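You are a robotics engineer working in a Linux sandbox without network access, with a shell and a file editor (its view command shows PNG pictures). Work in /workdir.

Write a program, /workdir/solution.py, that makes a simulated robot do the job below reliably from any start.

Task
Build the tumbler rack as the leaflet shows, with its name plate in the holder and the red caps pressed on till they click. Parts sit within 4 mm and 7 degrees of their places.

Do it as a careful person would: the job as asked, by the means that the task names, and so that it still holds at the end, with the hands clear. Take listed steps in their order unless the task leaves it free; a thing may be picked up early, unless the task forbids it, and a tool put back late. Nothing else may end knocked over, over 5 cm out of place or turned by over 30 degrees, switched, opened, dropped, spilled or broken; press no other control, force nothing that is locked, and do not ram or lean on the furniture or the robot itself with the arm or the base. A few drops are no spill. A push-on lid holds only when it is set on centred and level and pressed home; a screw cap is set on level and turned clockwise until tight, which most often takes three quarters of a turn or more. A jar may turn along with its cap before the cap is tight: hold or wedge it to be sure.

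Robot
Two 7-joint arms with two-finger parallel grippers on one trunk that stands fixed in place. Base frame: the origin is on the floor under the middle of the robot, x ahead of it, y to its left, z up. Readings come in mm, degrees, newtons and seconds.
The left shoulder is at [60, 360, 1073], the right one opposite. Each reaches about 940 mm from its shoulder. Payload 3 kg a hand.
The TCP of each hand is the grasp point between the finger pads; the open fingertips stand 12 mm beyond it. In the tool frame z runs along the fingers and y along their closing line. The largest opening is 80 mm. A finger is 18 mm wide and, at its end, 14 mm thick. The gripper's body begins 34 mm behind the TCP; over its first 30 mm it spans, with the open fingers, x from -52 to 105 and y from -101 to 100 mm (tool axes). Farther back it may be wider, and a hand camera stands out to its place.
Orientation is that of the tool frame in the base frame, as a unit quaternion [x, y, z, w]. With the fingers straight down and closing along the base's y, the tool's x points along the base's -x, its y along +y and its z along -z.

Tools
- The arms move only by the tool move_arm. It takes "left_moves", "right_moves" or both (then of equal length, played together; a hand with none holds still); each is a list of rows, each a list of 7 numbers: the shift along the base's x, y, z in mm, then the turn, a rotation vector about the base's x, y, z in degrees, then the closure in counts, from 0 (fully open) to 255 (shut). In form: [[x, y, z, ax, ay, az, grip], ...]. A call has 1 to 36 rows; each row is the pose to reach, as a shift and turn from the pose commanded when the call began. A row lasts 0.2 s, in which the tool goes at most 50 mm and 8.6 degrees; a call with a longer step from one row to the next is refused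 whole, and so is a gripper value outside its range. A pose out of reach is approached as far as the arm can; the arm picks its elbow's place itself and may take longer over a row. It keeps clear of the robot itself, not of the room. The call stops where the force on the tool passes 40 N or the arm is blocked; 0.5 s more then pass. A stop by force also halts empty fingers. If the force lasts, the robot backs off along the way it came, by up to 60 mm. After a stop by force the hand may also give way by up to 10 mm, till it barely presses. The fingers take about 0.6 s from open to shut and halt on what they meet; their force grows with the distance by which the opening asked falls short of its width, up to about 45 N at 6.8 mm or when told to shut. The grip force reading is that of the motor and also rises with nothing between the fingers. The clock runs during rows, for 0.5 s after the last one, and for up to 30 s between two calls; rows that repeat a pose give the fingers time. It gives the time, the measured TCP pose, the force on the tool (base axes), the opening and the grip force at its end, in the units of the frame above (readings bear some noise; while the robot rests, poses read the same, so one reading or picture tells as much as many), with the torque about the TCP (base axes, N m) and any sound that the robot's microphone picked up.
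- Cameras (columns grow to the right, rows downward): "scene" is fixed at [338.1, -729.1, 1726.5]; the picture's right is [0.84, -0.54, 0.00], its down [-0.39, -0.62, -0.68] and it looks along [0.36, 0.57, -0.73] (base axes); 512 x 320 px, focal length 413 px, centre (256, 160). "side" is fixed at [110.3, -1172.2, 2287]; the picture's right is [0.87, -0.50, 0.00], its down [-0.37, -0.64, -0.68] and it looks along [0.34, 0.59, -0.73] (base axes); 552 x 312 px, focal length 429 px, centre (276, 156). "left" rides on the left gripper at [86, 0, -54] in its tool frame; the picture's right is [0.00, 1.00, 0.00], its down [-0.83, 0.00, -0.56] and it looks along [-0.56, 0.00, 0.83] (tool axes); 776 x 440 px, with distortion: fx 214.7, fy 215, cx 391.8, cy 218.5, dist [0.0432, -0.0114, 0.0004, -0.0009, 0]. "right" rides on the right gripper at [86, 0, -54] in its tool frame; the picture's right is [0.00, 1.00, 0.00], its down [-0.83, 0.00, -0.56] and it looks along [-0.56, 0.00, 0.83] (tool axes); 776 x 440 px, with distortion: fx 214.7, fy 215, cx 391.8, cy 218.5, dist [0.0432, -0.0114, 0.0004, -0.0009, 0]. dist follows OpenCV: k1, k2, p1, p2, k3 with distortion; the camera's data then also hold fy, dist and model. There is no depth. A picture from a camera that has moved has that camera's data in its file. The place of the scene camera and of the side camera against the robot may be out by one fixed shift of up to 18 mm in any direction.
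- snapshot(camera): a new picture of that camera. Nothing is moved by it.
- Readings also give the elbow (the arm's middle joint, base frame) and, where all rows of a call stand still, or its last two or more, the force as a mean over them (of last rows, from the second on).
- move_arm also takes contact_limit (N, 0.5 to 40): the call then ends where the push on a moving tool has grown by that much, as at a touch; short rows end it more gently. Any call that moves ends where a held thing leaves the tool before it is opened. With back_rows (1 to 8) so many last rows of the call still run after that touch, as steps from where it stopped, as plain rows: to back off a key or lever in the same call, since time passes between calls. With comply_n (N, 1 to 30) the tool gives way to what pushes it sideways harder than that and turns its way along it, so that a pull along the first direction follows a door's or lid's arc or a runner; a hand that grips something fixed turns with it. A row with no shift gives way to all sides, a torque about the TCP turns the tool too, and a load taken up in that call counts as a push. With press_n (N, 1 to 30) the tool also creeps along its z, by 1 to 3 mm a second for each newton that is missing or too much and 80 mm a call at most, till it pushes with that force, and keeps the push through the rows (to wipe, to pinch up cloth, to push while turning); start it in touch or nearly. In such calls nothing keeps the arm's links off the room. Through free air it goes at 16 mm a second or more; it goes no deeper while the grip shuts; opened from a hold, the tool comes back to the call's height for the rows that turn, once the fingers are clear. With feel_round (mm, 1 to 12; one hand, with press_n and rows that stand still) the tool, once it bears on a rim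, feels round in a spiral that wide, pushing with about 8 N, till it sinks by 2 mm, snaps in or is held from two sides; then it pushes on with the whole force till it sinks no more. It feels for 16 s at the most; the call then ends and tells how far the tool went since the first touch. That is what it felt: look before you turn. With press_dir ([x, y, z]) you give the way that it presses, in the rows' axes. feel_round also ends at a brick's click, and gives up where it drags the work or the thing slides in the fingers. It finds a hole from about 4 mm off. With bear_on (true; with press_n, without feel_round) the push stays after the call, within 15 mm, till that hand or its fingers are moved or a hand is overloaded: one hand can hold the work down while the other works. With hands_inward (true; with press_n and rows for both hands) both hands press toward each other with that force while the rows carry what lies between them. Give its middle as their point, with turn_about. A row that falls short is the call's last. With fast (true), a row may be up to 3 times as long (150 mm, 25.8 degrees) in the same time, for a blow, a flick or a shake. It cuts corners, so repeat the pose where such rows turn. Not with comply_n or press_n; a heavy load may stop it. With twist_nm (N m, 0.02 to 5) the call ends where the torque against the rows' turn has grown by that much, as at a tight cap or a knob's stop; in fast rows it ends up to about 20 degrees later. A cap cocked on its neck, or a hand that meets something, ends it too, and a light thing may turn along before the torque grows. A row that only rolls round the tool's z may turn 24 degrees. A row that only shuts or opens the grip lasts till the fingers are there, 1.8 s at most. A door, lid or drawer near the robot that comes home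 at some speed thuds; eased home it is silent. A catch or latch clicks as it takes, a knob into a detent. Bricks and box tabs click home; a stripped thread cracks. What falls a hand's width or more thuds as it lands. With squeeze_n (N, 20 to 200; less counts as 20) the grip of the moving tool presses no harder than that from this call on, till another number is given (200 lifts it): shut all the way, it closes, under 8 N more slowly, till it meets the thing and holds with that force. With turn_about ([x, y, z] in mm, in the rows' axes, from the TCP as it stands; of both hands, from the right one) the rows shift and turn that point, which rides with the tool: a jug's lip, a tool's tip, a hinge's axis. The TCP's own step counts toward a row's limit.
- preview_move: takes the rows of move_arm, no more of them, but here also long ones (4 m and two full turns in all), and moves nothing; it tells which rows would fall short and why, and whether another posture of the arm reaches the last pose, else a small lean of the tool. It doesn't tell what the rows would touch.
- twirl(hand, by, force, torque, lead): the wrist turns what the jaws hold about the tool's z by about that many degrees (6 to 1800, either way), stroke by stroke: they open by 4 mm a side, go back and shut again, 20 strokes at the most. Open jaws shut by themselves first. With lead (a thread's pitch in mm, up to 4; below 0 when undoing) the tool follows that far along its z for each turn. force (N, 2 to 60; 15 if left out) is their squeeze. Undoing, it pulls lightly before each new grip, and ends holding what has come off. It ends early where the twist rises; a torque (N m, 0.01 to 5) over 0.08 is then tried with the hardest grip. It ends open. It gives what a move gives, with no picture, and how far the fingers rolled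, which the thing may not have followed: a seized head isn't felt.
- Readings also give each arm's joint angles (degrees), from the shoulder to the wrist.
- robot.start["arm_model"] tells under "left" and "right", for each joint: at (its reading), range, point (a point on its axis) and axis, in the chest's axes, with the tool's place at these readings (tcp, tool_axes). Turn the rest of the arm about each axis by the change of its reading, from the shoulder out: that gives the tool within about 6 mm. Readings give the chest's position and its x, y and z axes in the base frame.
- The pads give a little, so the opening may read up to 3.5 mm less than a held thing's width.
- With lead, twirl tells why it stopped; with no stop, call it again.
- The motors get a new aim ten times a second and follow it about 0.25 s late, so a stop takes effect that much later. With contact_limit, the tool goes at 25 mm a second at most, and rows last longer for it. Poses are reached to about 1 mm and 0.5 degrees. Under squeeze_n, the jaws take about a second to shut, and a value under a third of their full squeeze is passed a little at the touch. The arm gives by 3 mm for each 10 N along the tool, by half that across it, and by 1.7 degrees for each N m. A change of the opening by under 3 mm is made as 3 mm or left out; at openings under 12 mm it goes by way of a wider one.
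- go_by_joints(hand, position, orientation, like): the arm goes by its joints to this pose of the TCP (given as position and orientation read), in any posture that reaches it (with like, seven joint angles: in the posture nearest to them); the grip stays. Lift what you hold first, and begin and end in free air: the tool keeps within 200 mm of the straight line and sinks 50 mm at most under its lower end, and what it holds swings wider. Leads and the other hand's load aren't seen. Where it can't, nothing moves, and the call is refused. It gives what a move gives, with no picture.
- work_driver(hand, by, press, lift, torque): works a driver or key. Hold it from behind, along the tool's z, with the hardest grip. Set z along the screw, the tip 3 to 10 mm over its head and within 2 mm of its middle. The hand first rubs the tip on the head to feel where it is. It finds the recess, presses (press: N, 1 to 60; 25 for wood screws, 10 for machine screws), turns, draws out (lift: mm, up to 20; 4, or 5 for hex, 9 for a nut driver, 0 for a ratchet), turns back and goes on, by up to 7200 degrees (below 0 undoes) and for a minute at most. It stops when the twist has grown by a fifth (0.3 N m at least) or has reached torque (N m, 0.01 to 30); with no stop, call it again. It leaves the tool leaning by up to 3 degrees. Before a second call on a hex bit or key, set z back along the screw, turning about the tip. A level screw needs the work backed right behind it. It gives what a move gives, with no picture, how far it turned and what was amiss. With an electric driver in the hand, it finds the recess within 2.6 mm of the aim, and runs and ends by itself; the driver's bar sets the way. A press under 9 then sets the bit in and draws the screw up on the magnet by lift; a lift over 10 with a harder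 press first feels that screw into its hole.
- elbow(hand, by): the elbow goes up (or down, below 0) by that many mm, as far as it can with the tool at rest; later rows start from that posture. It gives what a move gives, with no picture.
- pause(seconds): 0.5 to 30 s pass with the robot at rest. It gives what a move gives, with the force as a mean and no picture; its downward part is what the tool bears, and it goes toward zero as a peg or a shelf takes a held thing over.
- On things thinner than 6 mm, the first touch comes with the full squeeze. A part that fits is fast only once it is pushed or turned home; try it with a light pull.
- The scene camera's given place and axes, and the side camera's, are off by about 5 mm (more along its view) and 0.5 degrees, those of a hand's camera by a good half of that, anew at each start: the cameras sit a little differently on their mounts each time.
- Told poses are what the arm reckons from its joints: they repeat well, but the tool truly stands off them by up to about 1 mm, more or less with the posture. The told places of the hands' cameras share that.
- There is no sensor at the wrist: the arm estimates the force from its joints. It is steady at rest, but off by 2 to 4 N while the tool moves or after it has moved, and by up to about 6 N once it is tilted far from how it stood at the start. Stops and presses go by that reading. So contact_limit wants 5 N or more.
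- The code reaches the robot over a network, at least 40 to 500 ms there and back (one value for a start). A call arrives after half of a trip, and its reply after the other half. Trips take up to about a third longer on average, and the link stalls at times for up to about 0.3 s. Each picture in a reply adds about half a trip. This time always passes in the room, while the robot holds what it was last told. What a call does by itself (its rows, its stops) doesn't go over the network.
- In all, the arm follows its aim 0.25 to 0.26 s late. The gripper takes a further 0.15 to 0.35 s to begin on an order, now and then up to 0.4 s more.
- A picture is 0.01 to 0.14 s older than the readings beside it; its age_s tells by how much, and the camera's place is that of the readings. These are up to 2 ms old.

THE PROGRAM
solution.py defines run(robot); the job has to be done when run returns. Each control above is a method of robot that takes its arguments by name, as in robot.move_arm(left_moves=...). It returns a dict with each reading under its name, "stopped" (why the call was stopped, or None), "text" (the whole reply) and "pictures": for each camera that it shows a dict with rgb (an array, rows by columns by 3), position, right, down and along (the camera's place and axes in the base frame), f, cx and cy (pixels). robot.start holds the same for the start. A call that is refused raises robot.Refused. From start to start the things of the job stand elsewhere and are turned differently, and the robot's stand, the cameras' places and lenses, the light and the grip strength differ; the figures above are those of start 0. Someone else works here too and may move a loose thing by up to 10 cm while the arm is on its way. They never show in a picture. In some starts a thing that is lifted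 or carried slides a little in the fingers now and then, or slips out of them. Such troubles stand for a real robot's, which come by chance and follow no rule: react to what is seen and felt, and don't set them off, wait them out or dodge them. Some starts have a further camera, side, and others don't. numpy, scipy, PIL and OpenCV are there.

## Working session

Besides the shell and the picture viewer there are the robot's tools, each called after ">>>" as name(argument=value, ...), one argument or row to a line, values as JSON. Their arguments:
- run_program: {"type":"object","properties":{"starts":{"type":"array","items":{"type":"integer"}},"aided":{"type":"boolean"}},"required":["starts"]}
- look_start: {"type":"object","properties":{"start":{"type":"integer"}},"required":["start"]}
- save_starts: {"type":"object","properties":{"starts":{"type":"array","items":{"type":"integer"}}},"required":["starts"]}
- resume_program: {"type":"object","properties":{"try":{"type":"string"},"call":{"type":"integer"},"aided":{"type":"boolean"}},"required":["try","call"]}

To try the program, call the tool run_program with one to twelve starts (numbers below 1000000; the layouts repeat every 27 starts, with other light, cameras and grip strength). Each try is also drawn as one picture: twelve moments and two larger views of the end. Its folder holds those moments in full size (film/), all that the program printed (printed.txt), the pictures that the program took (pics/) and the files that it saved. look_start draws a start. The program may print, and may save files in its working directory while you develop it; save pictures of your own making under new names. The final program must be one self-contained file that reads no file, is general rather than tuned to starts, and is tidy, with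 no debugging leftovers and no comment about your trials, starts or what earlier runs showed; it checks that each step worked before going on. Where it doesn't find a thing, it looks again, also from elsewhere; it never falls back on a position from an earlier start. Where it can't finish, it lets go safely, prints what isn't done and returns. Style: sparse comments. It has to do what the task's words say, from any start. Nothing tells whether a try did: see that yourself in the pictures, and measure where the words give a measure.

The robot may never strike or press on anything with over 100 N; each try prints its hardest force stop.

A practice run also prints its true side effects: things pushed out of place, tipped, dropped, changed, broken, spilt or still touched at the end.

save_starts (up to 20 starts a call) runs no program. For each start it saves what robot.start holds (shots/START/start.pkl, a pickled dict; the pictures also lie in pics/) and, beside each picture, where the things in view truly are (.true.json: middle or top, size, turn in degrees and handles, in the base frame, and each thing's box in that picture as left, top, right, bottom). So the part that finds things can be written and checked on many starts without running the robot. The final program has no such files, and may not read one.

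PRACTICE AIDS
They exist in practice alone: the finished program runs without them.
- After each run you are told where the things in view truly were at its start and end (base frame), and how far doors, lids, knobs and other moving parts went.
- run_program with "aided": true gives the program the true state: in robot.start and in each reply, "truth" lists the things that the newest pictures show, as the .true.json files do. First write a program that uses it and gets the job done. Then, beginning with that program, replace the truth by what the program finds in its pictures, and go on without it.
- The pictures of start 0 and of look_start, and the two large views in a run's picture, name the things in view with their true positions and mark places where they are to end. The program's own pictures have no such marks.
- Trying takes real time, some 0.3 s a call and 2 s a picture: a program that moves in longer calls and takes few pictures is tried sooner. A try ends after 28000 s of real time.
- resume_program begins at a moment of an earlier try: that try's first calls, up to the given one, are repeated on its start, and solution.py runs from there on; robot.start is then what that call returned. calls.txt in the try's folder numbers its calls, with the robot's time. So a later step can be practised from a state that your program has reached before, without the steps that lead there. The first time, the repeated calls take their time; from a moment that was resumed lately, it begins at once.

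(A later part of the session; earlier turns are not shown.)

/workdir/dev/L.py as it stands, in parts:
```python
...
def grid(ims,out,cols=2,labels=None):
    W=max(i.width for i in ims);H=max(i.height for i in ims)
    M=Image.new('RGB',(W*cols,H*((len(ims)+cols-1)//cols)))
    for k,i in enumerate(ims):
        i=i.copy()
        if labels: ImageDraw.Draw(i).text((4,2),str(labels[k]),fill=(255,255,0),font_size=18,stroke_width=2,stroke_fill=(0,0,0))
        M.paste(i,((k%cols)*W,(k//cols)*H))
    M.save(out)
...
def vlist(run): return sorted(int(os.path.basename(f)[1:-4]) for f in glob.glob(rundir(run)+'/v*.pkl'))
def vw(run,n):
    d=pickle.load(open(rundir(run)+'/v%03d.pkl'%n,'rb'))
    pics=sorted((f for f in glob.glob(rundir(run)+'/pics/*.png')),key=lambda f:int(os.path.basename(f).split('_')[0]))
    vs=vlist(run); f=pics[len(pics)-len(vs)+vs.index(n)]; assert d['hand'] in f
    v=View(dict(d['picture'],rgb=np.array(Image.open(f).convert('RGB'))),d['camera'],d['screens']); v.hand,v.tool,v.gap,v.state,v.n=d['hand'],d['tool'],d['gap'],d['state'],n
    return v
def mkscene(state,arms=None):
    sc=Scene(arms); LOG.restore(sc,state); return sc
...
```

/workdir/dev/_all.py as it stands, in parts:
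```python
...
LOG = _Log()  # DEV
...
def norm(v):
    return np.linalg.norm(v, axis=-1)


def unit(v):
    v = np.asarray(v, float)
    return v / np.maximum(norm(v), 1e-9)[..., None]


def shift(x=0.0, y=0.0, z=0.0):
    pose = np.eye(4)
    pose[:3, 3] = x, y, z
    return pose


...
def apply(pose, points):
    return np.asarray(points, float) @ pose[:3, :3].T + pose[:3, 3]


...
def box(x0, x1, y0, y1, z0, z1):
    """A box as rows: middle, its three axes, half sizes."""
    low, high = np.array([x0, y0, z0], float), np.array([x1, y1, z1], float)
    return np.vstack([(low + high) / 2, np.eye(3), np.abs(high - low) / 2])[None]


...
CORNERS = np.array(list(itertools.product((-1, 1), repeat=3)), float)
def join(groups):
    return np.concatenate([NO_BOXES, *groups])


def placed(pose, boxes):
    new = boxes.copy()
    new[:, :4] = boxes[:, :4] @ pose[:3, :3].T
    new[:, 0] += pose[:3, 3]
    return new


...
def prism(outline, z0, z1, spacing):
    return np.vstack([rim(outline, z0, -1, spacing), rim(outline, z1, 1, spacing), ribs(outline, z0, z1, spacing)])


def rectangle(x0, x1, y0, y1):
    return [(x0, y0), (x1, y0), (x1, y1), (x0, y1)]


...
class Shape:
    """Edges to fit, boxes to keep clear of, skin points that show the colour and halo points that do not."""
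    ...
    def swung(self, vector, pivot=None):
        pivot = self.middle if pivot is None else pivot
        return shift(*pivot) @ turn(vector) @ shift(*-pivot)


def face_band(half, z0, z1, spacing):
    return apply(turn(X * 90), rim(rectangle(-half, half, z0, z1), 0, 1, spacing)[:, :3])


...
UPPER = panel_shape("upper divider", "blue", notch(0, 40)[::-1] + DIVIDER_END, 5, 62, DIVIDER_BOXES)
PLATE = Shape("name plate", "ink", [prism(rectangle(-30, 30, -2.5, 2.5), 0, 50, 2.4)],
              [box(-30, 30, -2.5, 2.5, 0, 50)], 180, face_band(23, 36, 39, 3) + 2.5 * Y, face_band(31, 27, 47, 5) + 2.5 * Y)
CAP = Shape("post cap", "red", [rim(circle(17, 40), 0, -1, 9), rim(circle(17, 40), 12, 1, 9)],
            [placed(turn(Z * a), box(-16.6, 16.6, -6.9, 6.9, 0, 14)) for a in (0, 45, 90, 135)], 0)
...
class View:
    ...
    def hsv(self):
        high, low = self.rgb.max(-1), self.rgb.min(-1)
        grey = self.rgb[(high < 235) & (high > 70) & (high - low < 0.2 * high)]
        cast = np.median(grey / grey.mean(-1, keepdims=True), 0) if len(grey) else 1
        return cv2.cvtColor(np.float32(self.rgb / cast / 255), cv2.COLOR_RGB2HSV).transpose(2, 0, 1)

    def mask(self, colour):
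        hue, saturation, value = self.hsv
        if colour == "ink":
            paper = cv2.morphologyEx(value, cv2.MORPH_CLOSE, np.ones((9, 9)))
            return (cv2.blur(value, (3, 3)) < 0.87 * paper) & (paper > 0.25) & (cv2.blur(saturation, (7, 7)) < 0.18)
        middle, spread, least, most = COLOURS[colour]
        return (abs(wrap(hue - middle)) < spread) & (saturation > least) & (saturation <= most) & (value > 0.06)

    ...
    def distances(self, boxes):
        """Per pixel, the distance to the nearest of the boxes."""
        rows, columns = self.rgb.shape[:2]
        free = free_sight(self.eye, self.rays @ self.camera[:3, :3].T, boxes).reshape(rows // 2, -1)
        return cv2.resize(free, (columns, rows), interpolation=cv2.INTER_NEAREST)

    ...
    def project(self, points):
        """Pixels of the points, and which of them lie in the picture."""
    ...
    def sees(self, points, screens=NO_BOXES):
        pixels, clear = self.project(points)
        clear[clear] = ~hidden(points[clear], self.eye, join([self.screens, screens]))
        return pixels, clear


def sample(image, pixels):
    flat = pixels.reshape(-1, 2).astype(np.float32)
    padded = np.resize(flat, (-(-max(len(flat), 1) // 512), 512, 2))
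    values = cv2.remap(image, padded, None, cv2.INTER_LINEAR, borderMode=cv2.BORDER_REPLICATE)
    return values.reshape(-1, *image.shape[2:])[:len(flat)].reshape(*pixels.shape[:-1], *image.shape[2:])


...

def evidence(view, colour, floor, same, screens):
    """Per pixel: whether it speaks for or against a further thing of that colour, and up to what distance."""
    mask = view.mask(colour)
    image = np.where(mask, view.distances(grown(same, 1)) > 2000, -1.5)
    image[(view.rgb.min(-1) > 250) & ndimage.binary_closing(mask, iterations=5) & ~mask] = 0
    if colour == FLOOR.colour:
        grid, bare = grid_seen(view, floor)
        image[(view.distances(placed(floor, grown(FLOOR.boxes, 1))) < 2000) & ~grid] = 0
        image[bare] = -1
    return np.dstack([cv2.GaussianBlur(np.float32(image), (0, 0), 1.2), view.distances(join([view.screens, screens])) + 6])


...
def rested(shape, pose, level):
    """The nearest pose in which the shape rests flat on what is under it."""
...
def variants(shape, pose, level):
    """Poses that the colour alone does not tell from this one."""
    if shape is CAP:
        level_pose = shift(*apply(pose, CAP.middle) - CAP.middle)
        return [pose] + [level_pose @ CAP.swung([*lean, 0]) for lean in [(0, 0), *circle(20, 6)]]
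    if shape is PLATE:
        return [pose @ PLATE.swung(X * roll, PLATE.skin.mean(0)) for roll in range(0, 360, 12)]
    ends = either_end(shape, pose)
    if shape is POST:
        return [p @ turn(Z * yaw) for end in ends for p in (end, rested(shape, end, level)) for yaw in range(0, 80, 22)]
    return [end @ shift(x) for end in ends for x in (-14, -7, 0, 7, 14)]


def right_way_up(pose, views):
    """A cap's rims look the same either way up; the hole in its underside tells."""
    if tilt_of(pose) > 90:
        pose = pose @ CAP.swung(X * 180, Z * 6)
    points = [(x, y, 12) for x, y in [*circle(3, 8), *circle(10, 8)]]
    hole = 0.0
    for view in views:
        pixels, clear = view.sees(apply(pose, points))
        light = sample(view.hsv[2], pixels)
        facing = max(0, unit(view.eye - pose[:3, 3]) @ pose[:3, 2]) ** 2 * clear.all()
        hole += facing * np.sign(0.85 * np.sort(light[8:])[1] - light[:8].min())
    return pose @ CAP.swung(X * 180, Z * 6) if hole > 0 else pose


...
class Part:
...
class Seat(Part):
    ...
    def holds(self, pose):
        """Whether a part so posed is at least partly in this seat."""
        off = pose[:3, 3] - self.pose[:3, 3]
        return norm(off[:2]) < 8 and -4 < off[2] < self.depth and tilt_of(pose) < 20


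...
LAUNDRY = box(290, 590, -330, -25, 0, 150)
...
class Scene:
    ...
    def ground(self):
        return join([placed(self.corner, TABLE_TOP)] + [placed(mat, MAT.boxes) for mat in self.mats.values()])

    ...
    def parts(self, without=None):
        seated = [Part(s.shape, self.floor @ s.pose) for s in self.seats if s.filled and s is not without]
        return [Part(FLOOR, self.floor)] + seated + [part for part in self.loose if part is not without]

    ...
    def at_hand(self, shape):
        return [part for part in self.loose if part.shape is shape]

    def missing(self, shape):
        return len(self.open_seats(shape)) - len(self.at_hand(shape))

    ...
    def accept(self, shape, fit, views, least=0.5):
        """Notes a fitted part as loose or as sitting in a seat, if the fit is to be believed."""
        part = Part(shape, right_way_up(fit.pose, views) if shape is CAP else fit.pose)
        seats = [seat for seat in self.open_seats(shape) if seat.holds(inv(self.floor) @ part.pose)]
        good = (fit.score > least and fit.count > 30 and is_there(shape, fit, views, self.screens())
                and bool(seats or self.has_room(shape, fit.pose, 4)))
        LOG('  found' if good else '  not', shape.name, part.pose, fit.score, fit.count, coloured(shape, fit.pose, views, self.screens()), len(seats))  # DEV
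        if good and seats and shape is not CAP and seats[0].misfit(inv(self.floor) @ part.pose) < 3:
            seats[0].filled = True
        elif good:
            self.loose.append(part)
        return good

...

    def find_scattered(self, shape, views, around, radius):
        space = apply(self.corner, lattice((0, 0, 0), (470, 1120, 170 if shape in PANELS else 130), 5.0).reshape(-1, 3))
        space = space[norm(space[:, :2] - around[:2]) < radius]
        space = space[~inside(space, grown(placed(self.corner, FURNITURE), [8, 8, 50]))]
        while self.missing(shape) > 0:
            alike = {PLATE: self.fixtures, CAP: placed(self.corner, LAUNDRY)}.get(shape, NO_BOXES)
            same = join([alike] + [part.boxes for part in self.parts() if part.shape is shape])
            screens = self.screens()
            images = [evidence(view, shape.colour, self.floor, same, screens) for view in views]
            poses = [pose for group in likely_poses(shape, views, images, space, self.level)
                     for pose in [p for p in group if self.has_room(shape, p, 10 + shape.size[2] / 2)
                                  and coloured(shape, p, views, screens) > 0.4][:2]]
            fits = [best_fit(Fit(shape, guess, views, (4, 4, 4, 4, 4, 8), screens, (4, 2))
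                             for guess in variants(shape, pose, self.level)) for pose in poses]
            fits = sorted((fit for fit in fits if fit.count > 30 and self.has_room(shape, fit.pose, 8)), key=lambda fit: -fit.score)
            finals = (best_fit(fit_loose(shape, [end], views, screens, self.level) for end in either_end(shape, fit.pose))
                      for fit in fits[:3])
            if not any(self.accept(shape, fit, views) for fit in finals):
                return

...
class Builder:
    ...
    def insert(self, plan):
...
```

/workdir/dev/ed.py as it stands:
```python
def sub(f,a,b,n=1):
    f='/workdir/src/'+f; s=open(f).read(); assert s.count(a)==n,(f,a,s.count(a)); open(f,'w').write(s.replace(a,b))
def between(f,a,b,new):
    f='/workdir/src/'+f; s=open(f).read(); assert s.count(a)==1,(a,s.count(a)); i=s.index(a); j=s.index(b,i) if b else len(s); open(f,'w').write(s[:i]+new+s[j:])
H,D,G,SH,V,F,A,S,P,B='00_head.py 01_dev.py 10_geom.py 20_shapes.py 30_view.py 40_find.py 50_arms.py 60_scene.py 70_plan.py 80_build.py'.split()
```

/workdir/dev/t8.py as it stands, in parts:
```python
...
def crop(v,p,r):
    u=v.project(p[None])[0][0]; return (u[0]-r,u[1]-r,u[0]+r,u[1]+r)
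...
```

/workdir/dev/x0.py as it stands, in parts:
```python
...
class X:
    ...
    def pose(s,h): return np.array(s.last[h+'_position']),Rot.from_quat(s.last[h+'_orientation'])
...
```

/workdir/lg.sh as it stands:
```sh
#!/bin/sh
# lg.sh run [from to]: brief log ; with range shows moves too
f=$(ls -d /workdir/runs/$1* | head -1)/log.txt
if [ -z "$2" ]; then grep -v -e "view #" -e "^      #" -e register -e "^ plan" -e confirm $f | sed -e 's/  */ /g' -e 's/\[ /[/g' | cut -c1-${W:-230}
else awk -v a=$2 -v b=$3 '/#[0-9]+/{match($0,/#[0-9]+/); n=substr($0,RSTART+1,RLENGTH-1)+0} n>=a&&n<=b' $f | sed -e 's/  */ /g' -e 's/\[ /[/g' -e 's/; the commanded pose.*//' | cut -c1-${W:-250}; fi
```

```bash
cd /workdir; for r in 028_start9 028_start11 028_start16 028_start2 028_start4 028_start8 028_start14 028_start18 023_start39; do echo == $r; grep -n -e "DROP ('name" -e "found name plate" -e "SETBACK.*plate" runs/$r/log.txt | cut -c1-170 | head -8; done; cd dev; python3 -c "
from L import *
for r in ('028_start9','028_start11','028_start16','023_start39'): print(r,vlist(r)[:60])"
```

```text
== 028_start9
29:  found name plate [ 688.9 -281.5  748.3] yaw 87.6 tilt 0.2 0.87 263 0.50 0
61:DROP ('name plate', 1) 2 14 [ 646.2 -184.2  784.8] yaw 88.4 tilt 0.3
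62:SETBACK the name plate slipped out 
108:SETBACK no way is found to bring the next name plate to its place 
129:  found name plate [590.6  10.1 739.3] yaw -89.8 tilt 90.4 0.62 307 0.50 0
130:SETBACK no way is found to bring the next name plate to its place 
177:SETBACK no way is found to bring the next name plate to its place 
== 028_start11
29:  found name plate [ 684.6 -285.9  748.9] yaw 90.1 tilt 0.2 0.89 248 0.50 0
100:DROP ('name plate', 1) 2 13 [ 709.  -230.2  777. ] yaw 59.8 tilt 0.3
101:SETBACK the name plate slipped out 
156:SETBACK no way is found to bring the next name plate to its place 
214:SETBACK no way is found to bring the next name plate to its place 
267:SETBACK no way is found to bring the next name plate to its place 
== 028_start16
29:  found name plate [ 684.7 -286.   748.3] yaw 90.1 tilt 0.1 0.88 243 0.50 0
62:SETBACK the name plate slipped out 
117:SETBACK no way is found to bring the next name plate to its place 
140:  found name plate [590.8  10.8 739.3] yaw -90.2 tilt 90.4 0.68 273 0.50 0
141:SETBACK no way is found to bring the next name plate to its place 
154:  found name plate [ 630.7 -171.2  798. ] yaw 87.8 tilt 179.8 0.87 314 0.50 0
== 028_start2
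29:  found name plate [ 685.  -286.2  748.2] yaw 90.0 tilt 0.1 0.90 242 0.50 0
== 028_start4
29:  found name plate [ 700.8 -225.4  748.2] yaw 89.5 tilt 0.2 0.84 266 0.50 0
== 028_start8
29:  found name plate [ 684.4 -336.   748.2] yaw 89.9 tilt 0.1 0.80 269 0.50 0
== 028_start14
29:  found name plate [ 685.3 -286.5  748.7] yaw 90.0 tilt 0.1 0.88 243 0.50 0
== 028_start18
29:  found name plate [ 684.9 -334.1  748.7] yaw 90.1 tilt 0.1 0.80 265 0.50 0
== 023_start39
29:  found name plate [ 684.9 -235.   748.1] yaw 90.0 tilt 0.1 0.83 268 0.50 0
72:SETBACK the name plate slipped out 
107:  found name plate [ 636.3 -134.3  750.9] yaw -86.4 tilt 89.9 0.79 936 0.50 0
119:SETBACK the name plate slipped out 
154:  found name plate [ 630.4 -128.9  751. ] yaw 80.7 tilt 89.8 0.82 986 0.50 0
418:SETBACK the name plate slipped out 
442:  found name plate [ 728.3 -207.8  750.5] yaw 94.8 tilt 89.8 0.75 595 0.50 0
028_start9 [2, 3, 5, 6, 8, 9, 11, 12, 14, 19, 24, 32, 34, 36, 38, 40, 42, 44, 46, 48, 50, 52, 54, 56, 58, 60, 62, 64, 66, 68, 70, 72, 74, 76, 78, 81, 83, 85, 87, 89, 91, 93, 95, 97]
028_start11 [2, 3, 5, 6, 8, 9, 11, 12, 14, 19, 21, 26, 28, 33, 35, 40, 42, 47, 52, 60, 62, 64, 66, 68, 71, 73, 76, 79, 81, 83, 85, 87, 89, 91, 93, 95, 97, 99, 102, 104, 107, 110, 112, 114, 116, 118, 120, 122, 124, 126, 128, 130, 133, 135, 138, 141, 143, 145, 147, 149]
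028_start16 [2, 3, 5, 6, 8, 9, 11, 12, 14, 19, 24, 35, 38, 40, 42, 44, 46, 48, 50, 52, 54, 56, 58, 60, 62, 64, 67, 69, 71, 73, 75, 77, 79, 83, 92, 93, 106, 107, 112, 118, 126, 128, 130, 134, 142, 147, 151, 159, 164, 168, 176, 181, 185, 193, 198, 204, 215, 216, 221, 226]
023_start39 [2, 3, 5, 6, 8, 9, 11, 12, 14, 19, 21, 26, 31, 41, 43, 45, 48, 50, 52, 54, 56, 61, 71, 73, 75, 78, 81, 84, 86, 88, 93, 102, 103, 116, 117, 129, 130, 142, 143, 155, 156, 168, 169, 181, 182, 194, 195, 207, 208, 220, 221, 233, 234, 246, 247, 259, 260, 272, 273, 285]
```

```bash
cd /workdir/dev; cat > t43.py <<'E'
from L import *
ims=[];lab=[]
for run,pt,ns in (('028_start9',(657,-208,773),(32,34,36,38,40)),('028_start11',(725,-192,778),(60,62,64,66,68)),('028_start16',(631,-171,773),(35,38,40,42,44)),('023_start39',(612,-135,751),(41,43,45,48,50))):
    pt=np.array(pt,float)
    for n in ns:
        v=vw(run,n); (u,w),ok=v.project(pt); r=60*215/norm(v.eye-pt)*1.3
        ims.append(Image.fromarray(v.picture['rgb']).crop([int(u-r),int(w-r),int(u+r),int(w+r)]).resize((280,280),Image.BICUBIC).rotate(180)); lab.append('%d %s'%(n,(v.eye-pt).round().astype(int)))
grid(ims,'/workdir/v/a.png',5,lab)
E
python3 t43.py; cd ..; W=220 ./lg.sh 028_start16 24 34;  W=220 ./lg.sh 028_start16 79 126 | grep -v register | cut -c1-200
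```

```text
 view #24 right
 confirm name plate 0.73 94 0.50 [0.7 0.3 0.1 0.1 0. 0. ]
 #25 t64 r 2 [685.5 -285.6 820.5] [0. 0. 0.] err [-0.1 -0.4 -0.3 -0.1 0.3 0.3] F [-0.1 0.4 -2.3] M gap 76.00 q [8 35 -1 109 1 37 6] 
 #26 t66 r 2 [685.5 -285.7 790.4] [0. 0. 0.] err [0.4 0.6 0.5 0.3 -0.1 -0.2] F [-0.6 -1.6 -1.4] M [0.24, -0.05, 0.29] gap 76.00 q [7 38 -1 108 1 34 6] {'contact_limit': 8} 
 #27 t68 r 1 [685.6 -285.5 790.6] [0. 0. 0.] err [0.1 0.4 -0.3 0.2 -0.1 -0.2] F [-0.1 -1.7 -1.1] M gap 59.50 q [8 38 -1 108 1 34 6] 
 #28 t70 r 3 [685.7 -285.4 818.5] [0. 0. -0.] err [-0.1 0.2 0.2 0.2 -0. -0.1] F [0.2 -0.5 -1.8] M gap 59.50 q [8 35 -1 109 1 36 6] 
 plan name plate right 0.45 from [685.4 -284.9 776.8] yaw 89.9 tilt 0.4 to [561.6 4.6 746. ] yaw 89.0 tilt 0.0 seat grasp [-0. -0.2 41.9] (60, 80.0) [0. -0. 0. -0.] [-0. -0. 0. -1.] 175.33 181.60
 #30 t73 r 14 [561.7 4.6 827.9] [-0. -0. -1.] err [46. -107. -1.3 -0.3 -0. 0.6] F [0.6 -0.3 -1.3] M gap 0.00 q [24 30 1 115 -1 35 27] stopped in row 8 (right hand): the held thing left the tool
SETBACK the name plate slipped out 
 #31 t74 r 1 [607.7 -102.4 826.6] [-0. -0. -0.] err [-0.1 0.1 0. 0. 0.1 -0. ] F [0.9 -0.6 -1.5] M gap 12.90 q [24 30 1 115 -1 35 27] 
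 #32 t76 r 4 [607.6 -101.9 891.6] [-0. 0. -0.] err [-0.5 -0.2 -0.2 0. 0. -0. ] F [-0.4 -0.9 -3.2] M gap 12.90 q [24 23 1 115 -1 42 27] 
MARK 32 202 s real
 #33 t80 r 12 [540. -430. 1010.] [0. -0. -0.] err [-0.3 0. 0.2 -0.1 -0.1 0.2] F [-1.2 -0.7 -1.5] M gap 12.90 q [4 -6 -13 136 -2 51 -7] 
 #34 t83 l 12 [590. 20. 997.] [-0. -0. -0.] err [-0.3 0. -0.3 -0.1 0.2 -0.1] F [-1.1 1.3 0.6] M gap 80.10 q [28 18 5 106 -2 57 34] 
 view #79 right
 mat left 0.72 401 0.73 [-0. 0.8 -0.1 -0. -0. 0.2]
 mat right 0.81 526 0.83 [0.4 0.4 0.1 -0. -0. 0. ]
 not name plate [694.9 -299.3 753.1] yaw 79.8 tilt 43.0 0.59 130 0.50 0
 not name plate [626.9 -290.2 741.4] yaw -90.0 tilt 29.8 0.57 152 0.50 0
 found name plate [630.7 -171.2 798. ] yaw 87.8 tilt 179.8 0.87 314 0.50 0
PLAN name plate right 218.82 from [630.7 -171.2 798. ] yaw 87.8 tilt 179.8 to [693.1 -217.4 1021.5] yaw -85.8 tilt 70.1 HANDOVER grasp [14.8 -0. 7.4] (5, 17) [-40. 2. 0. 88.] [63. 31. -0. 127.] 125.97
 #82 t236 r 10 [631.4 -156.5 845.6] [-40. 2. 88.] err [0.1 -0. -0.2 0.2 -0. -0. ] F [0.3 -1.1 -0.5] M gap 16.80 q [14 41 17 95 -45 77 -34] 
 view #83 right
 confirm name plate 1.00 54 0.50 [-0. 1.3 0.1 -0. -0. 0.1]
 #84 t237 r 2 [631.3 -155.2 820.2] [-40. 2. 88.] err [0.3 0.1 0. -0.1 0.3 -0.1] F [-0.6 -0.2 -2.4] M gap 16.80 q [15 44 17 94 -46 76 -33] 
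 #85 t239 r 2 [631.2 -155.2 790.7] [-40. 2. 88.] err [-0.5 0.1 -0. 0.1 -0.4 -0.1] F [-1.5 -0.1 -1.1] M [-0.25, -0.07, 0.14] gap 16.80 q [16 47 16 93 -47 74 -31] {'contact_limit': 8} 
 #86 t241 r 1 [631.1 -155.1 790.7] [-40. 2. 88.] err [-0.3 -0.1 -0.2 0.1 -0.3 -0.1] F [-1.3 0. -0.9] M gap 4.40 q [16 47 16 93 -47 74 -31] 
 #87 t242 r 3 [631. -155.2 818.7] [-40. 2. 88.] err [0. -0.3 0. 0. -0.2 -0.1] F [0.1 -1.6 -4.1] M gap 4.40 q [15 44 16 94 -46 75 -32] 
 plan name plate right 13.45 from [630.4 -170.2 826.3] yaw 87.7 tilt 179.8 to [693.1 -217.4 1021.5] yaw -85.7 tilt 70.1 HANDOVER grasp [14.7 -0. 7.6] (4, 80.0) [-40. 1. 0. 88.] [63. 31. -0. 127.] 130.
 #89 t248 r 23 [689.5 -217.1 1037.7] [63. 31. 127.] err [-0.4 -0.4 0.3 -0. -0.2 -0.2] F [0.2 -0.7 -0.5] M gap 4.40 q [-41 54 56 80 24 89 -122] 
 #91 t254 l 22 [642.4 -141.6 1054.5] [-58. -39. -67.] err [-0.2 0.1 -0.6 0. 0.1 -0.1] F [-2.4 -0.5 0.7] M gap 25.50 q [58 28 -19 97 130 23 -140] 
 view #92 right
 view #93 left
 still 0.88 slid 0.88
 held 0.88 [78.8 90.9] 132 [-0.4 -0. 0.2 -0. -2. -0. ] [1. 0.5 0.9 0.2 0.8 0.3] [0.1 -0.1 0.3 -0.1 0.1 -0.4]
 #94 t256 l 1 [652.2 -158.3 1049.2] [-57. -38. -67.] err [-0.1 -0. 0.4 -0.1 -0.1 0.1] F [-4.5 -0.1 1.5] M gap 25.50 q [58 31 -18 92 126 20 -135] 
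 #95 t258 l 1 [670.5 -185.2 1036.3] [-57. -38. -67.] err [0.1 -0.1 -0. -0.1 -0.1 0. ] F [-1.7 2.1 0.6] M [-0.13, 0.11, 0.35] gap 25.50 q [57 38 -18 83 124 19 -131] {'contact_limit': 8} 
 #96 t260 l 1 [670.5 -185.2 1036.3] [-57. -38. -67.] err [-0. -0.1 -0.1 -0.1 -0.1 0. ] F [-1.2 2.2 0.8] M gap 4.60 q [57 38 -18 83 124 19 -131] 
 #97 t261 r 1 [689.4 -217.2 1037.8] [63. 31. 127.] err [-0.5 -0.3 0.1 -0.2 -0.2 -0. ] F [0. 0.2 -0.9] M gap 17.50 q [-41 54 56 80 24 89 -122] 
 #98 t263 r 4 [716. -272.4 1059.7] [63. 31. 127.] err [0.8 -0.5 -0.6 -0. -0. 0. ] F [0.3 -0.9 -0.2] M gap 17.50 q [-38 59 54 66 21 99 -120] 
 #99 t264 r 2 [749.5 -340.2 1086.3] [63. 31. 127.] err [-4.9 10.1 -4.3 -0. -0.1 -0.2] F [1.1 -0.2 -1. ] M gap 17.50 q [-26 74 54 26 17 120 -112] right hand out of reach, approached as far as the arm c
 plan name plate left 0.31 from [692.3 -217.5 1020.8] yaw -84.0 tilt 68.4 to [562.4 4.4 746. ] yaw -90.9 tilt 0.0 seat grasp [-0.1 -0. 41.9] (5, 80.0) [-57. -39. 0. -67.] [-0. 0. 0. -91.] 124.97 186.3
 #100 t270 r 21 [540. -430. 1010.] [0. -0. -0.] err [-1.1 0.1 0.1 0. -0.5 -0.1] F [-0.3 1. -1.5] M gap 17.50 q [-43 -8 34 136 6 50 -12] 
 #102 t274 l 14 [562.4 4.5 827.9] [-0. 0. -91.] err [0.3 0.6 0.6 0.2 0.2 -0. ] F [-0.2 1.1 0.2] M gap 4.60 q [72 40 -39 110 37 43 -79] 
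 #103 t275 l 1 [562.4 4.5 817.9] [-0. 0. -91.] err [-0.1 0. -0. 0.1 0.2 -0. ] F [-0.1 0.7 0.1] M [-0.03, 0.16, 0.15] gap 4.60 q [72 41 -38 110 37 42 -79] {'contact_limit': 9} 
 #105 t281 r 24 [696.6 -129.9 851. ] [21. 21. 135.] err [-0.4 0.3 0.2 -0.1 0.2 -0.1] F [-0.4 0.3 -1.4] M gap 79.70 q [-21 60 49 80 -16 70 -112] 
 view #106 right
 view #107 left
 still 0.85 slid 0.86
 held 0.85 [82.7 88.1] 167 [-0.3 0.2 0.2 -0.1 -1.9 -0. ] [0.4 0.3 0.4 0.2 0.6 0.3] [-0.1 -0. 0. 0.1 0.1 -0. ]
 #108 t284 l 2 [561.9 4.4 811. ] [2. 0. -91.] err [0.3 -0.2 0.4 0.2 -0.1 0.2] F [-2.8 1.3 0.6] M gap 4.60 q [72 42 -38 109 36 42 -78] 
 #109 t286 l 2 [561.9 4.4 785. ] [2. 0. -91.] err [0.3 -0.5 3.5 -0.1 0. -0.3] F [-1.2 1.4 -0.4] M [-0.17, -0.14, 0.21] gap 4.60 q [70 45 -36 109 37 40 -79] {'contact_limit': 10} stopped in row 2 (left
 lowered [0.2 -0.6 0.5 -0.1 0. -0.3]
 #110 t287 l 1 [562.2 3.9 788.5] [2. 0. -91.] err [-0.1 0. -0.1 0. 0. -0. ] F [-1.4 1.2 -0.8] M gap 17.70 q [70 45 -36 109 37 40 -79] 
 #111 t289 l 4 [562.3 3.9 853.4] [2. 0. -91.] err [-0.2 0.3 -0.5 -0. -0. -0. ] F [-2.1 1. -0.1] M gap 17.70 q [73 37 -40 110 31 45 -76] 
 view #112 left
 seated 0.97 free 0.98 [-0.1 0.2 -1. -0.7 -0. -0.3]
 inspect name plate 0.97 80 0.50 [0.1 1. -0.1 -0.1 -0.3 -0.2]
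MARK 112 686 s real
PLAN corner post right 207.35 from [787.8 -308.8 748.5] yaw -120.6 tilt 0.0 to [824.6 117.2 746. ] yaw -91.1 tilt 0.0 seat grasp [0. 0. 82.] (39.6, 61.6) [12. -48. 0. 14.] [35. -36. 0. 44.] 175.30 9.5
 #113 t297 l 17 [540. 430. 1010.] [0. -0. 0.] err [0. 0.2 0.2 0.3 -0.1 0.1] F [-1. 0.5 -1.1] M gap 17.70 q [99 20 -109 135 23 54 -25] 
 unwound left [-0.3, -6.5, -7.9, 135.8, -1.5, 50.3, -6.9]
 #117 t307 r 23 [787.9 -308.7 885.5] [12. -48. 14.] err [-0.7 0.2 0.8 -0.1 0. -0.2] F [0.4 0.4 -1.2] M gap 61.90 q [-19 44 26 113 3 -21 -25] 
 view #118 right
 confirm corner post 0.80 164 0.99 [-0.4 -0. 0.3 -0.1 0. 0.3]
 #119 t308 r 1 [787.5 -308.6 877.9] [13. -48. 15.] err [0.1 0.3 0.3 0.1 0.1 0.1] F [0.2 -0.3 -1.1] M gap 61.90 q [-20 45 26 112 2 -22 -26] 
 #120 t311 r 2 [787.5 -308.7 830.9] [13. -48. 15.] err [-0.1 -0.4 -0.7 0. 0.1 -0. ] F [-0.2 -0.4 -1.6] M [0.15, 0.18, 0.4] gap 61.90 q [-19 52 25 109 0 -25 -26] {'contact_limit': 8} 
 #121 t313 r 1 [787.5 -308.8 830.7] [13. -48. 15.] err [0. -0.4 -0.3 0. 0. -0. ] F [-0.2 -0.4 -1.7] M gap 38.80 q [-19 52 25 109 0 -25 -26] 
 #122 t315 r 3 [787.5 -308.9 858.6] [13. -48. 15.] err [-0.5 -0.4 -0.1 -0. 0.1 -0. ] F [1.3 1.1 -1.7] M gap 38.80 q [-20 48 26 111 1 -23 -25] 
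 plan corner post right 2.31 from [787. -309.4 777. ] yaw -120.3 tilt 0.2 to [824.6 117.2 746. ] yaw -91.1 tilt 0.0 seat grasp [0.1 -0.1 81.5] (39, 80.0) [13. -48. 0. 15.] [35. -36. 0. 44.] 184.26 9.5
DROP ('corner post', 4) 3 18 [797.5 -176.3 784.8] yaw -111.4 tilt 1.2
SETBACK the corner post slipped out 
MARK 124 734 s real
 #125 t322 r 16 [750. -240. 997.] [0. 0. 95.] err [-0.1 -0.8 0.5 -0.2 -0. 0.2] F [0.6 0.3 -1.4] M gap 79.70 q [-8 32 22 86 -13 64 -78] 
 view #126 right
```

View /workdir/v/a.png

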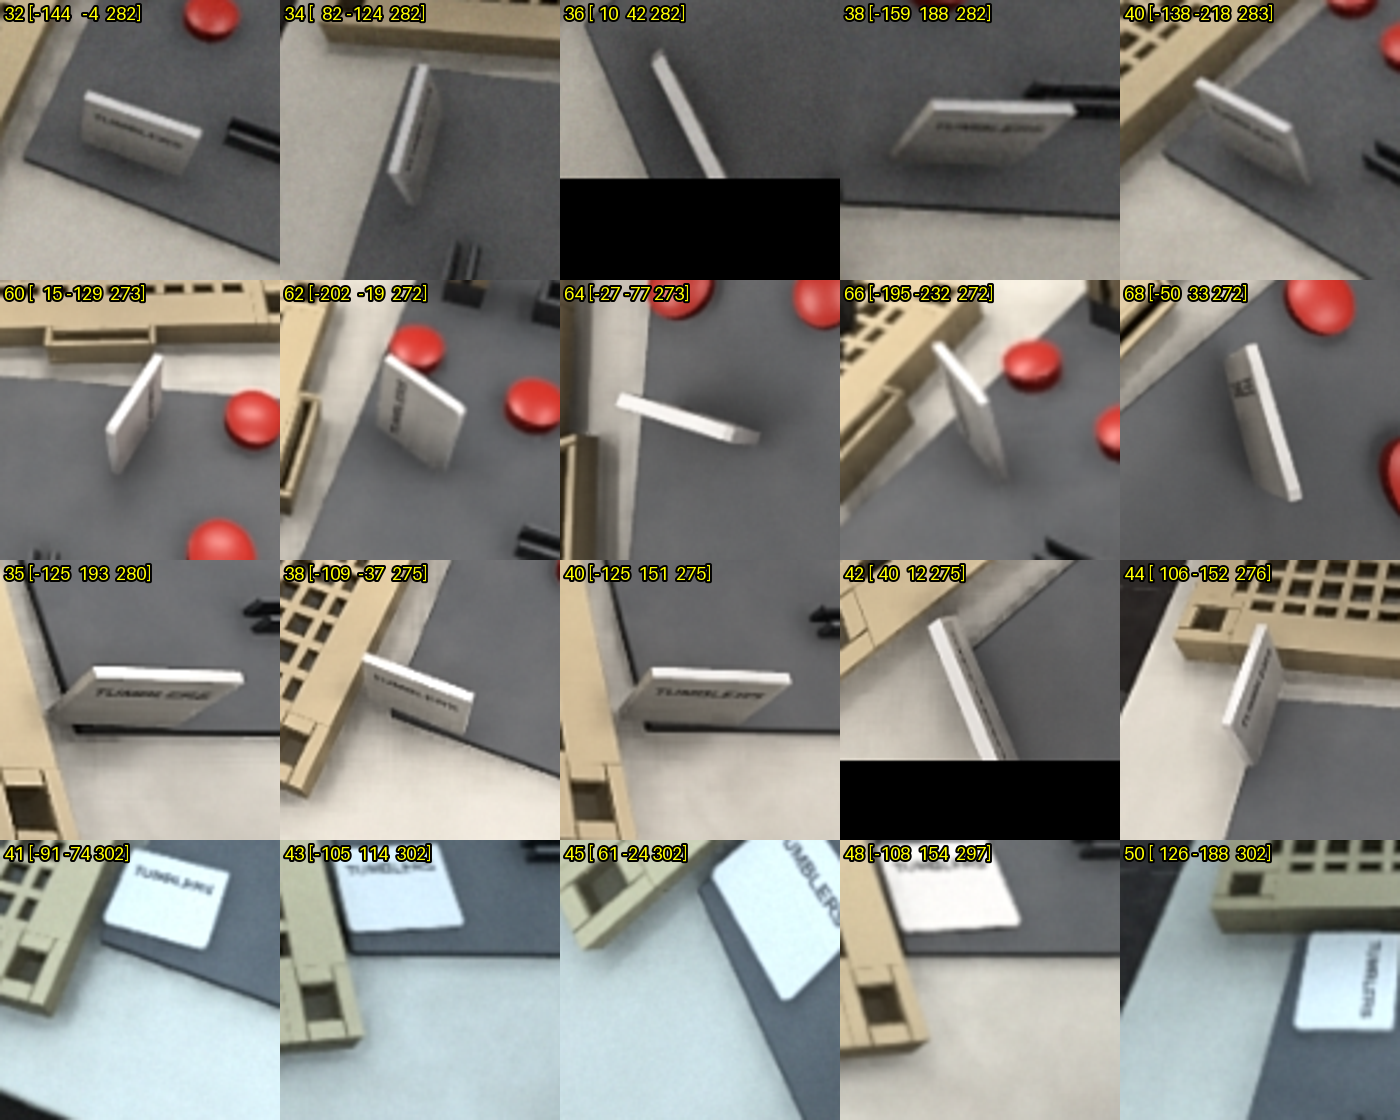

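```bash
cd /workdir; cp -r src /tmp/src_v5; cat dev/t34.py | head -30; grep -n "name plate" runs/023_start39/log.txt | cut -c1-150 | head -40; cd dev; python3 -c "
from L import *
print(vlist('023_start39')[60:])"; grep -l "plate slipped" ../runs/*/log.txt
```

```text
from t12 import *
rng=np.random.default_rng(0)
for run,n in (('023_start39',69),('022_start48',19)):
  sc=mark(run,n)
  for k in range(8):
    x,y=rng.uniform(600,740),rng.uniform(-250,0); 
    pose=rested(PLATE,upright(x,y,751,rng.uniform(0,360))@turn(X*90),sc.level)
    if clearance(placed(pose,PLATE.boxes),sc.obstacles())<-1: continue
    sc.loose=[p for p in sc.loose if p.shape is not PLATE]+[Part(PLATE,pose)]
    t=time.time(); cost,p=cheapest(Planner(sc,PLATE,NO).openings())
    print(pose[:3,3],pose[:2,2],'%.1f'%cost,p and (p.hand,'seat' if p.seat else 'HAND' if p.next_grasp else 'shove',p.grasp.pose[:3,3],lean_and_heading(p.hand,p.target@p.grasp.pose).round()),'%.0fs'%(time.time()-t))
29:  found name plate [ 684.9 -235.   748.1] yaw 90.0 tilt 0.1 0.83 268 0.50 0
61:PLAN name plate right 0.85 from [ 684.9 -235.   748.1] yaw 90.0 tilt 0.1 to [559.6  33.7 746. ] yaw 95.2 tilt 0.0 seat grasp [ 0.  0. 42.] (5, 21) 
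65:  confirm name plate 0.95 96 0.50 [-0.1  1.  -0.2  0.1 -0.1 -0. ]
70: plan name plate right 0.34 from [ 684.5 -233.9  775.4] yaw 89.9 tilt 0.1 to [559.6  33.7 746. ] yaw 95.2 tilt 0.0 seat grasp [ 0.4  0.  41.7] (5, 
72:SETBACK the name plate slipped out 
85:  not name plate [ 677.4 -239.4  754.8] yaw 92.2 tilt 7.0 0.28 339 0.50 0
86:  not name plate [560.   82.2 732.1] yaw -86.6 tilt 8.8 0.63 283 0.50 0
95:  not name plate [ 689.5 -239.9  748. ] yaw 94.4 tilt 0.0 0.23 211 0.50 0
96:  not name plate [590.3 132.4 740.1] yaw -90.4 tilt 94.6 0.75 296 0.50 0
106:  not name plate [ 689.9 -241.2  743.7] yaw 89.9 tilt 4.3 0.48 172 0.50 0
107:  found name plate [ 636.3 -134.3  750.9] yaw -86.4 tilt 89.9 0.79 936 0.50 0
108:PLAN name plate right 38.06 from [ 636.3 -134.3  750.9] yaw -86.4 tilt 89.9 to [ 688.6 -153.5 1053.5] yaw 180.0 tilt 160.0 HANDOVER grasp [  0.  -
112:  confirm name plate 0.85 114 0.50 [-0.2  0.4  0.   0.1  0.1  0.1]
117: plan name plate right 32.72 from [ 635.9 -133.7  779.3] yaw -86.3 tilt 90.0 to [ 688.6 -153.5 1053.5] yaw 179.8 tilt 160.0 HANDOVER grasp [ -0.4 
119:SETBACK the name plate slipped out 
132:  not name plate [ 683.5 -240.   748. ] yaw 97.8 tilt 0.0 0.27 216 0.50 0
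142:  not name plate [ 683.5 -240.   748. ] yaw 97.8 tilt 0.0 0.27 216 0.50 0
153:  not name plate [ 683.3 -241.9  735.2] yaw 89.5 tilt 6.7 0.55 160 0.50 0
154:  found name plate [ 630.4 -128.9  751. ] yaw 80.7 tilt 89.8 0.82 986 0.50 0
155:PLAN name plate right 38.04 from [ 630.4 -128.9  751. ] yaw 80.7 tilt 89.8 to [ 692.9 -153.9 1051.4] yaw 0.0 tilt 148.9 HANDOVER grasp [ 0.  10.4 
159:  confirm name plate 0.88 114 0.50 [ 0.1  1.2 -0.4  0.   0.1 -0.2]
164: plan name plate right 32.73 from [ 630.  -128.   778.8] yaw 80.4 tilt 89.9 to [ 696.4 -153.8 1048.9] yaw 0.2 tilt 139.1 HANDOVER grasp [-0.1 11.2
177: plan name plate left 32.72 from [ 698.4 -152.2 1047.5] yaw 0.7 tilt 139.3 to [ 688.6 -153.9 1053.5] yaw 0.0 tilt 160.0 HANDOVER grasp [ 0.  -5.1 
192: plan name plate right 32.71 from [ 688.1 -154.6 1053.4] yaw 0.4 tilt 160.1 to [ 694.9 -154.  1050.1] yaw 0.3 tilt 143.4 HANDOVER grasp [-0.6  4.6
206: plan name plate left 32.72 from [ 695.4 -152.3 1050.7] yaw 0.0 tilt 143.0 to [ 688.6 -153.9 1053.5] yaw 0.0 tilt 160.0 HANDOVER grasp [-0.  -4.7 
220: plan name plate right 32.72 from [ 688.5 -155.4 1053.5] yaw 0.2 tilt 160.1 to [ 694.9 -153.9 1050. ] yaw 0.2 tilt 143.3 HANDOVER grasp [-0.2  5.3
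234: plan name plate left 32.71 from [ 695.3 -152.9 1050.5] yaw -0.3 tilt 143.4 to [ 688.6 -153.9 1053.5] yaw 0.0 tilt 160.0 HANDOVER grasp [-0.  -4.7
248: plan name plate right 32.71 from [ 688.1 -154.4 1053.6] yaw -0.2 tilt 160.0 to [ 688.5 -154.  1053.5] yaw 0.0 tilt 160.0 HANDOVER grasp [-0.5  4.
262: plan name plate left 32.72 from [ 688.9 -152.4 1053.6] yaw -0.2 tilt 160.0 to [ 688.6 -153.9 1053.5] yaw 0.0 tilt 160.0 HANDOVER grasp [ 0.  -6. 
276: plan name plate right 32.72 from [ 688.  -156.2 1052.8] yaw -0.1 tilt 159.9 to [ 694.6 -153.9 1050.3] yaw 0.1 tilt 144.2 HANDOVER grasp [-0.5  5.
290: plan name plate left 32.72 from [ 694.7 -152.1 1050.3] yaw 0.9 tilt 144.4 to [ 688.6 -153.9 1053.5] yaw 0.0 tilt 160.0 HANDOVER grasp [-0.  -4.5 
304: plan name plate right 32.72 from [ 688.6 -155.5 1053.1] yaw -0.2 tilt 160.3 to [ 693.3 -153.9 1051.2] yaw -0.0 tilt 148.0 HANDOVER grasp [ 0.   4
318: plan name plate left 32.72 from [ 693.2 -153.4 1050.4] yaw -0.0 tilt 148.2 to [ 701.7 -154.  1017.5] yaw -180.0 tilt 60.0 HANDOVER grasp [ 0.  -6
332: plan name plate right 32.72 from [ 701.  -153.7 1018. ] yaw -179.7 tilt 60.0 to [ 704.3 -154.  1024.1] yaw 180.0 tilt 76.4 HANDOVER grasp [ 0.6  
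346: plan name plate left 32.72 from [ 703.9 -152.6 1022.9] yaw -179.4 tilt 76.2 to [ 688.6 -153.9 1053.5] yaw 0.0 tilt 160.0 HANDOVER grasp [-0.  -5.
360: plan name plate right 32.72 from [ 688.6 -153.8 1053.6] yaw 0.2 tilt 160.1 to [ 686.6 -153.9 1054.1] yaw -0.1 tilt 164.8 HANDOVER grasp [ 0.   5.
374: plan name plate left 32.72 from [ 686.7 -152.1 1054.2] yaw 0.1 tilt 164.9 to [ 688.6 -153.9 1053.5] yaw 0.0 tilt 160.0 HANDOVER grasp [-0.  -5.2 
388: plan name plate right 32.72 from [ 688.5 -154.1 1054.1] yaw 0.2 tilt 159.9 to [ 655.3 -153.8 1033.9] yaw -0.5 tilt 99.0 HANDOVER grasp [-0.4  5.4
402: plan name plate left 32.72 from [ 656.2 -152.6 1033.4] yaw -1.4 tilt 98.7 to [ 671.4 -153.9 1006.5] yaw -180.0 tilt 20.0 HANDOVER grasp [-0.  -4.
416: plan name plate right 32.72 from [ 671.9 -154.4 1006.7] yaw 179.7 tilt 20.4 to [ 669.1 -153.9 1007.5] yaw -179.9 tilt 25.7 HANDOVER grasp [ 0.3  
[286, 298, 299, 311, 312, 324, 325, 336, 338, 340, 343, 345, 349, 358, 359, 371, 372, 384, 385, 397, 398, 410, 411, 423, 424, 436, 437, 449, 450, 462, 463, 475, 476, 488, 489, 501, 502, 514, 515, 527, 528, 540, 541]
../runs/023_start39/log.txt
../runs/028_start11/log.txt
../runs/028_start16/log.txt
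../runs/028_start9/log.txt
```

```bash
cd /workdir/dev; cat > /tmp/e1.py <<'E'
import sys; sys.path.insert(0,'/workdir/dev')
from ed import *
sub(SH,'''PLATE = Shape("name plate", "ink", [prism(rectangle(-30, 30, -2.5, 2.5), 0, 50, 2.4)],
              [box(-30, 30, -2.5, 2.5, 0, 50)], 180, face_band(23, 36, 39, 3) + 2.5 * Y, face_band(31, 27, 47, 5) + 2.5 * Y)''',
'''PLATE = Shape("name plate", "white", [prism(rectangle(-30, 30, -2.5, 2.5), 0, 50, 2.4)],
              [box(-30, 30, -2.5, 2.5, 0, 50)], 180, face_band(27, 3, 47, 6), face_band(38, -8, 58, 9))''')
between(V,'''        if colour == "ink":''','''        middle, spread''','')
sub(F,'''def evidence(view, colour, floor, same, screens):
    """Per pixel: whether it speaks for or against a further thing of that colour, and up to what distance."""
''','''def colour_evidence(view, colour, floor, same):
    """Per pixel: whether it speaks for or against a further thing of that colour."""
''')
sub(F,'''    return np.dstack([cv2.GaussianBlur(np.float32(image), (0, 0), 1.2), view.distances(join([view.screens, screens])) + 6])
''','''    return image


def white_evidence(view, table, things):
    """The same for a thing as white as the table, which shows by edges that the known things leave unexplained."""
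    def morphed(image, operation, size):
        return cv2.morphologyEx(np.float32(image), operation, cv2.getStructuringElement(cv2.MORPH_ELLIPSE, (size, size)))

    _, saturation, value = view.hsv
    bare = (view.distances(table) < 2000) & (view.distances(join([view.screens, things])) > 2000)
    rims = morphed(bare, cv2.MORPH_GRADIENT, 11) + morphed(view.distances(view.screens) < 2000, cv2.MORPH_DILATE, 11) > 0
    light = np.maximum(value / np.percentile(value, 92) * np.clip((0.24 - saturation) / 0.08, 0, 1), 0.5)
    edges = (morphed(np.log(morphed(light, cv2.MORPH_OPEN, 3)), cv2.MORPH_GRADIENT, 3) > 0.08) & ~rims
    return np.where(morphed(edges, cv2.MORPH_CLOSE, 41) > 0, saturation < 0.2, -1.5 * ~rims)
''')
sub(F,'''        return [pose @ PLATE.swung(X * roll, PLATE.skin.mean(0)) for roll in range(0, 360, 12)]''',
'''        spun = [pose @ PLATE.swung(Y * spin) for spin in range(0, 180, 15)]
        return spun + [rested(shape, p, level) @ shift(*off) for p in spun[::6] for off in CORNERS * (4, 2, 4)]''')
sub(F,'''def right_way_up(pose, views):''','''def text_side_up(pose, views):
    """The plate's outline looks the same either way up; the dark line of its name tells."""
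    ink = np.zeros(2)
    for view in views:
        facing = unit(view.eye - apply(pose, PLATE.middle)) @ pose[:3, 1]
        points = [(x, 2.5 * np.sign(facing), z + beside) for z in (37.5, 12.5) for beside in (-7, 0, 7) for x in range(-22, 23, 2)]
        pixels, clear = view.sees(apply(pose, points))
        below, line, above = np.log(sample(view.hsv[2], pixels) + 0.02).reshape(2, 3, -1).swapaxes(0, 1)
        ink += facing ** 2 * np.median(np.clip((below + above) / 2 - line, 0, 0.3) * clear.reshape(2, 3, -1).all(1), 1)
    LOG('  ink', ink * 100)  # DEV
    return pose @ PLATE.swung(Y * 180 * ink.argmax())


def hollow_side_down(pose, views):''')
sub(S,'''        part = Part(shape, right_way_up(fit.pose, views) if shape is CAP else fit.pose)
''','''        orient = {CAP: hollow_side_down, PLATE: text_side_up}.get(shape)
        part = Part(shape, orient(fit.pose, views) if orient else fit.pose)
''')
between(S,'''            alike = {PLATE''','''            poses = [pose for group''','''            screens = self.screens()
            images = [self.evidence(shape, view) for view in views]
''')
sub(S,'''    def find_scattered(''','''    def evidence(self, shape, view):
        """Per pixel: a vote on a further part of this shape, and the distance up to which it holds."""
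        screens = self.screens()
        if shape is PLATE:
            image = white_evidence(view, self.ground[:1], join([self.ground[1:], screens]))
        else:
            same = [part.boxes for part in self.parts() if part.shape is shape] + [placed(self.corner, LAUNDRY)] * (shape is CAP)
            image = colour_evidence(view, shape.colour, self.floor, join(same))
        return np.dstack([cv2.GaussianBlur(np.float32(image), (0, 0), 1.2), view.distances(join([view.screens, screens])) + 6])

    def find_scattered(''')
E
python3 /tmp/e1.py
cat > t44.py <<'E'
from L import *
CASES=[('028_start9',32,(657,-208,773)),('028_start9',66,(657,-208,773)),('028_start11',60,(725,-192,778)),('028_start11',91,(725,-192,778)),('028_start16',35,(631,-171,773)),('028_start16',64,(631,-171,773)),('023_start39',41,(612,-135,751)),('023_start39',71,(655,-133,751)),('023_start39',336,(753,-206,751))]
if len(sys.argv)>1 and sys.argv[1]=='pic':
    out=[]
    for c in sys.argv[2:]:
        run,first,at=CASES[int(c)]; ns=[n for n in vlist(run) if n>=first]
        for n in ns[:3]:
            v=vw(run,n); sc=mkscene(v.state); e=sc.evidence(PLATE,v)[...,0]
            rgb=v.picture['rgb'].astype(float); rgb[e>0.3]=rgb[e>0.3]*.5+(0,128,0); z=abs(e)<=0.3; rgb[z]=rgb[z]*.7+(0,0,76)
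            out.append(Image.fromarray(np.uint8(rgb)).rotate(180).resize((520,295)))
    grid(out,'../v/a.png',3); sys.exit()
for run,first,at in [CASES[int(c)] for c in sys.argv[1:]] or CASES:
    ns=[n for n in vlist(run) if n>=first]
    for k,r in ((3,230),(5,330),(8,500)):
        vs=[vw(run,n) for n in ns[:k]]; sc=mkscene(vs[0].state); sc.loose=[p for p in sc.loose if p.shape is not PLATE]; LOG.file=open('/tmp/l%d.txt'%os.getpid(),'w'); t=time.time(); sc.find_scattered(PLATE,vs,np.array(at),r)
        print(run,first,k,'%.0fs'%(time.time()-t),[(p.middle-at).round() for p in sc.at_hand(PLATE)],' | '.join(l.strip()[:90] for l in open(LOG.file.name)),flush=True)
        if not sc.missing(PLATE): break
E
python3 t44.py pic 0 2 4 6; (python3 t44.py 0 1 2 3 > o1.txt &  python3 t44.py 4 5 6 7 8 > o2.txt; wait); cat o1.txt o2.txt
```

```text
028_start9 32 3 6s [array([ 89., 187.,  15.])] ink [0. 0.] | not name plate [775.07 -19.84 761.07] yaw -0.0 tilt 90.7 0.92 90 0.50 0 | ink [0. 0.] | not name plate [774.83  39.13 761.02] yaw 0.5 tilt 91.0 0.95 36 0.50 0 | ink [11.    0.93] | found name plate [746.16 -21.38 763.45] yaw -88.5 tilt 0.1 0.62 322 0.50 0
028_start9 66 3 4s [array([-92., 196., -32.])] ink [0. 0.] | found name plate [590.42 -11.87 740.84] yaw -89.3 tilt 90.2 0.62 212 0.50 0
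028_start11 60 3 6s [] ink [0.   2.34] | not name plate [730.25 -36.59 762.66] yaw -173.7 tilt 90.5 0.83 111 0.50 0 | ink [0. 0.] | not name plate [677.25 -94.48 760.32] yaw 95.6 tilt 88.2 0.83 107 0.50 0 | ink [3.57 0.  ] | not name plate [718.36 -40.82 757.28] yaw 2.6 tilt 26.9 0.72 244 0.50 0
028_start11 60 5 9s [array([254.,  70.,  -8.])] ink [35.34  0.09] | not name plate [ 719.05 -115.98  762.01] yaw -174.5 tilt 91.0 0.87 101 0.50 0 | ink [23.02  0.  ] | not name plate [708.73 -10.5  762.3 ] yaw 6.6 tilt 91.5 0.88 178 0.50 0 | ink [5.48 0.88] | found name plate [ 955.78 -113.77  770.15] yaw 117.4 tilt 90.1 0.63 380 0.50 0
028_start11 91 3 5s [] ink [0. 0.] | not name plate [712.11  10.79 763.14] yaw 7.5 tilt 92.3 0.76 167 0.50 0 | ink [0.   3.53] | not name plate [ 679.68 -120.5   764.54] yaw -174.4 tilt 94.1 0.75 101 0.50 0 | ink [0.99 0.  ] | not name plate [ 933.85 -144.49  740.56] yaw 65.2 tilt 0.1 0.52 271 0.50 0
028_start11 91 5 9s [array([256.,  95., -35.])] ink [35.54  0.02] | not name plate [ 700.34 -117.86  764.53] yaw -173.9 tilt 94.5 0.81 133 0.50 0 | ink [3.02 0.  ] | not name plate [734.01 -54.69 762.81] yaw -173.2 tilt 92.5 0.80 212 0.50 0 | ink [5.18 0.4 ] | found name plate [955.7  -97.68 743.52] yaw -88.6 tilt 90.1 0.77 256 0.50 0Traceback (most recent call last):
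  File "/workdir/dev/t44.py", line 1, in <module>
    from L import *
  File "/workdir/dev/L.py", line 6, in <module>
    np.set_printoptions(suppress=True,precision=2,linewidth=200)
    ^^
NameError: name 'np' is not defined
```

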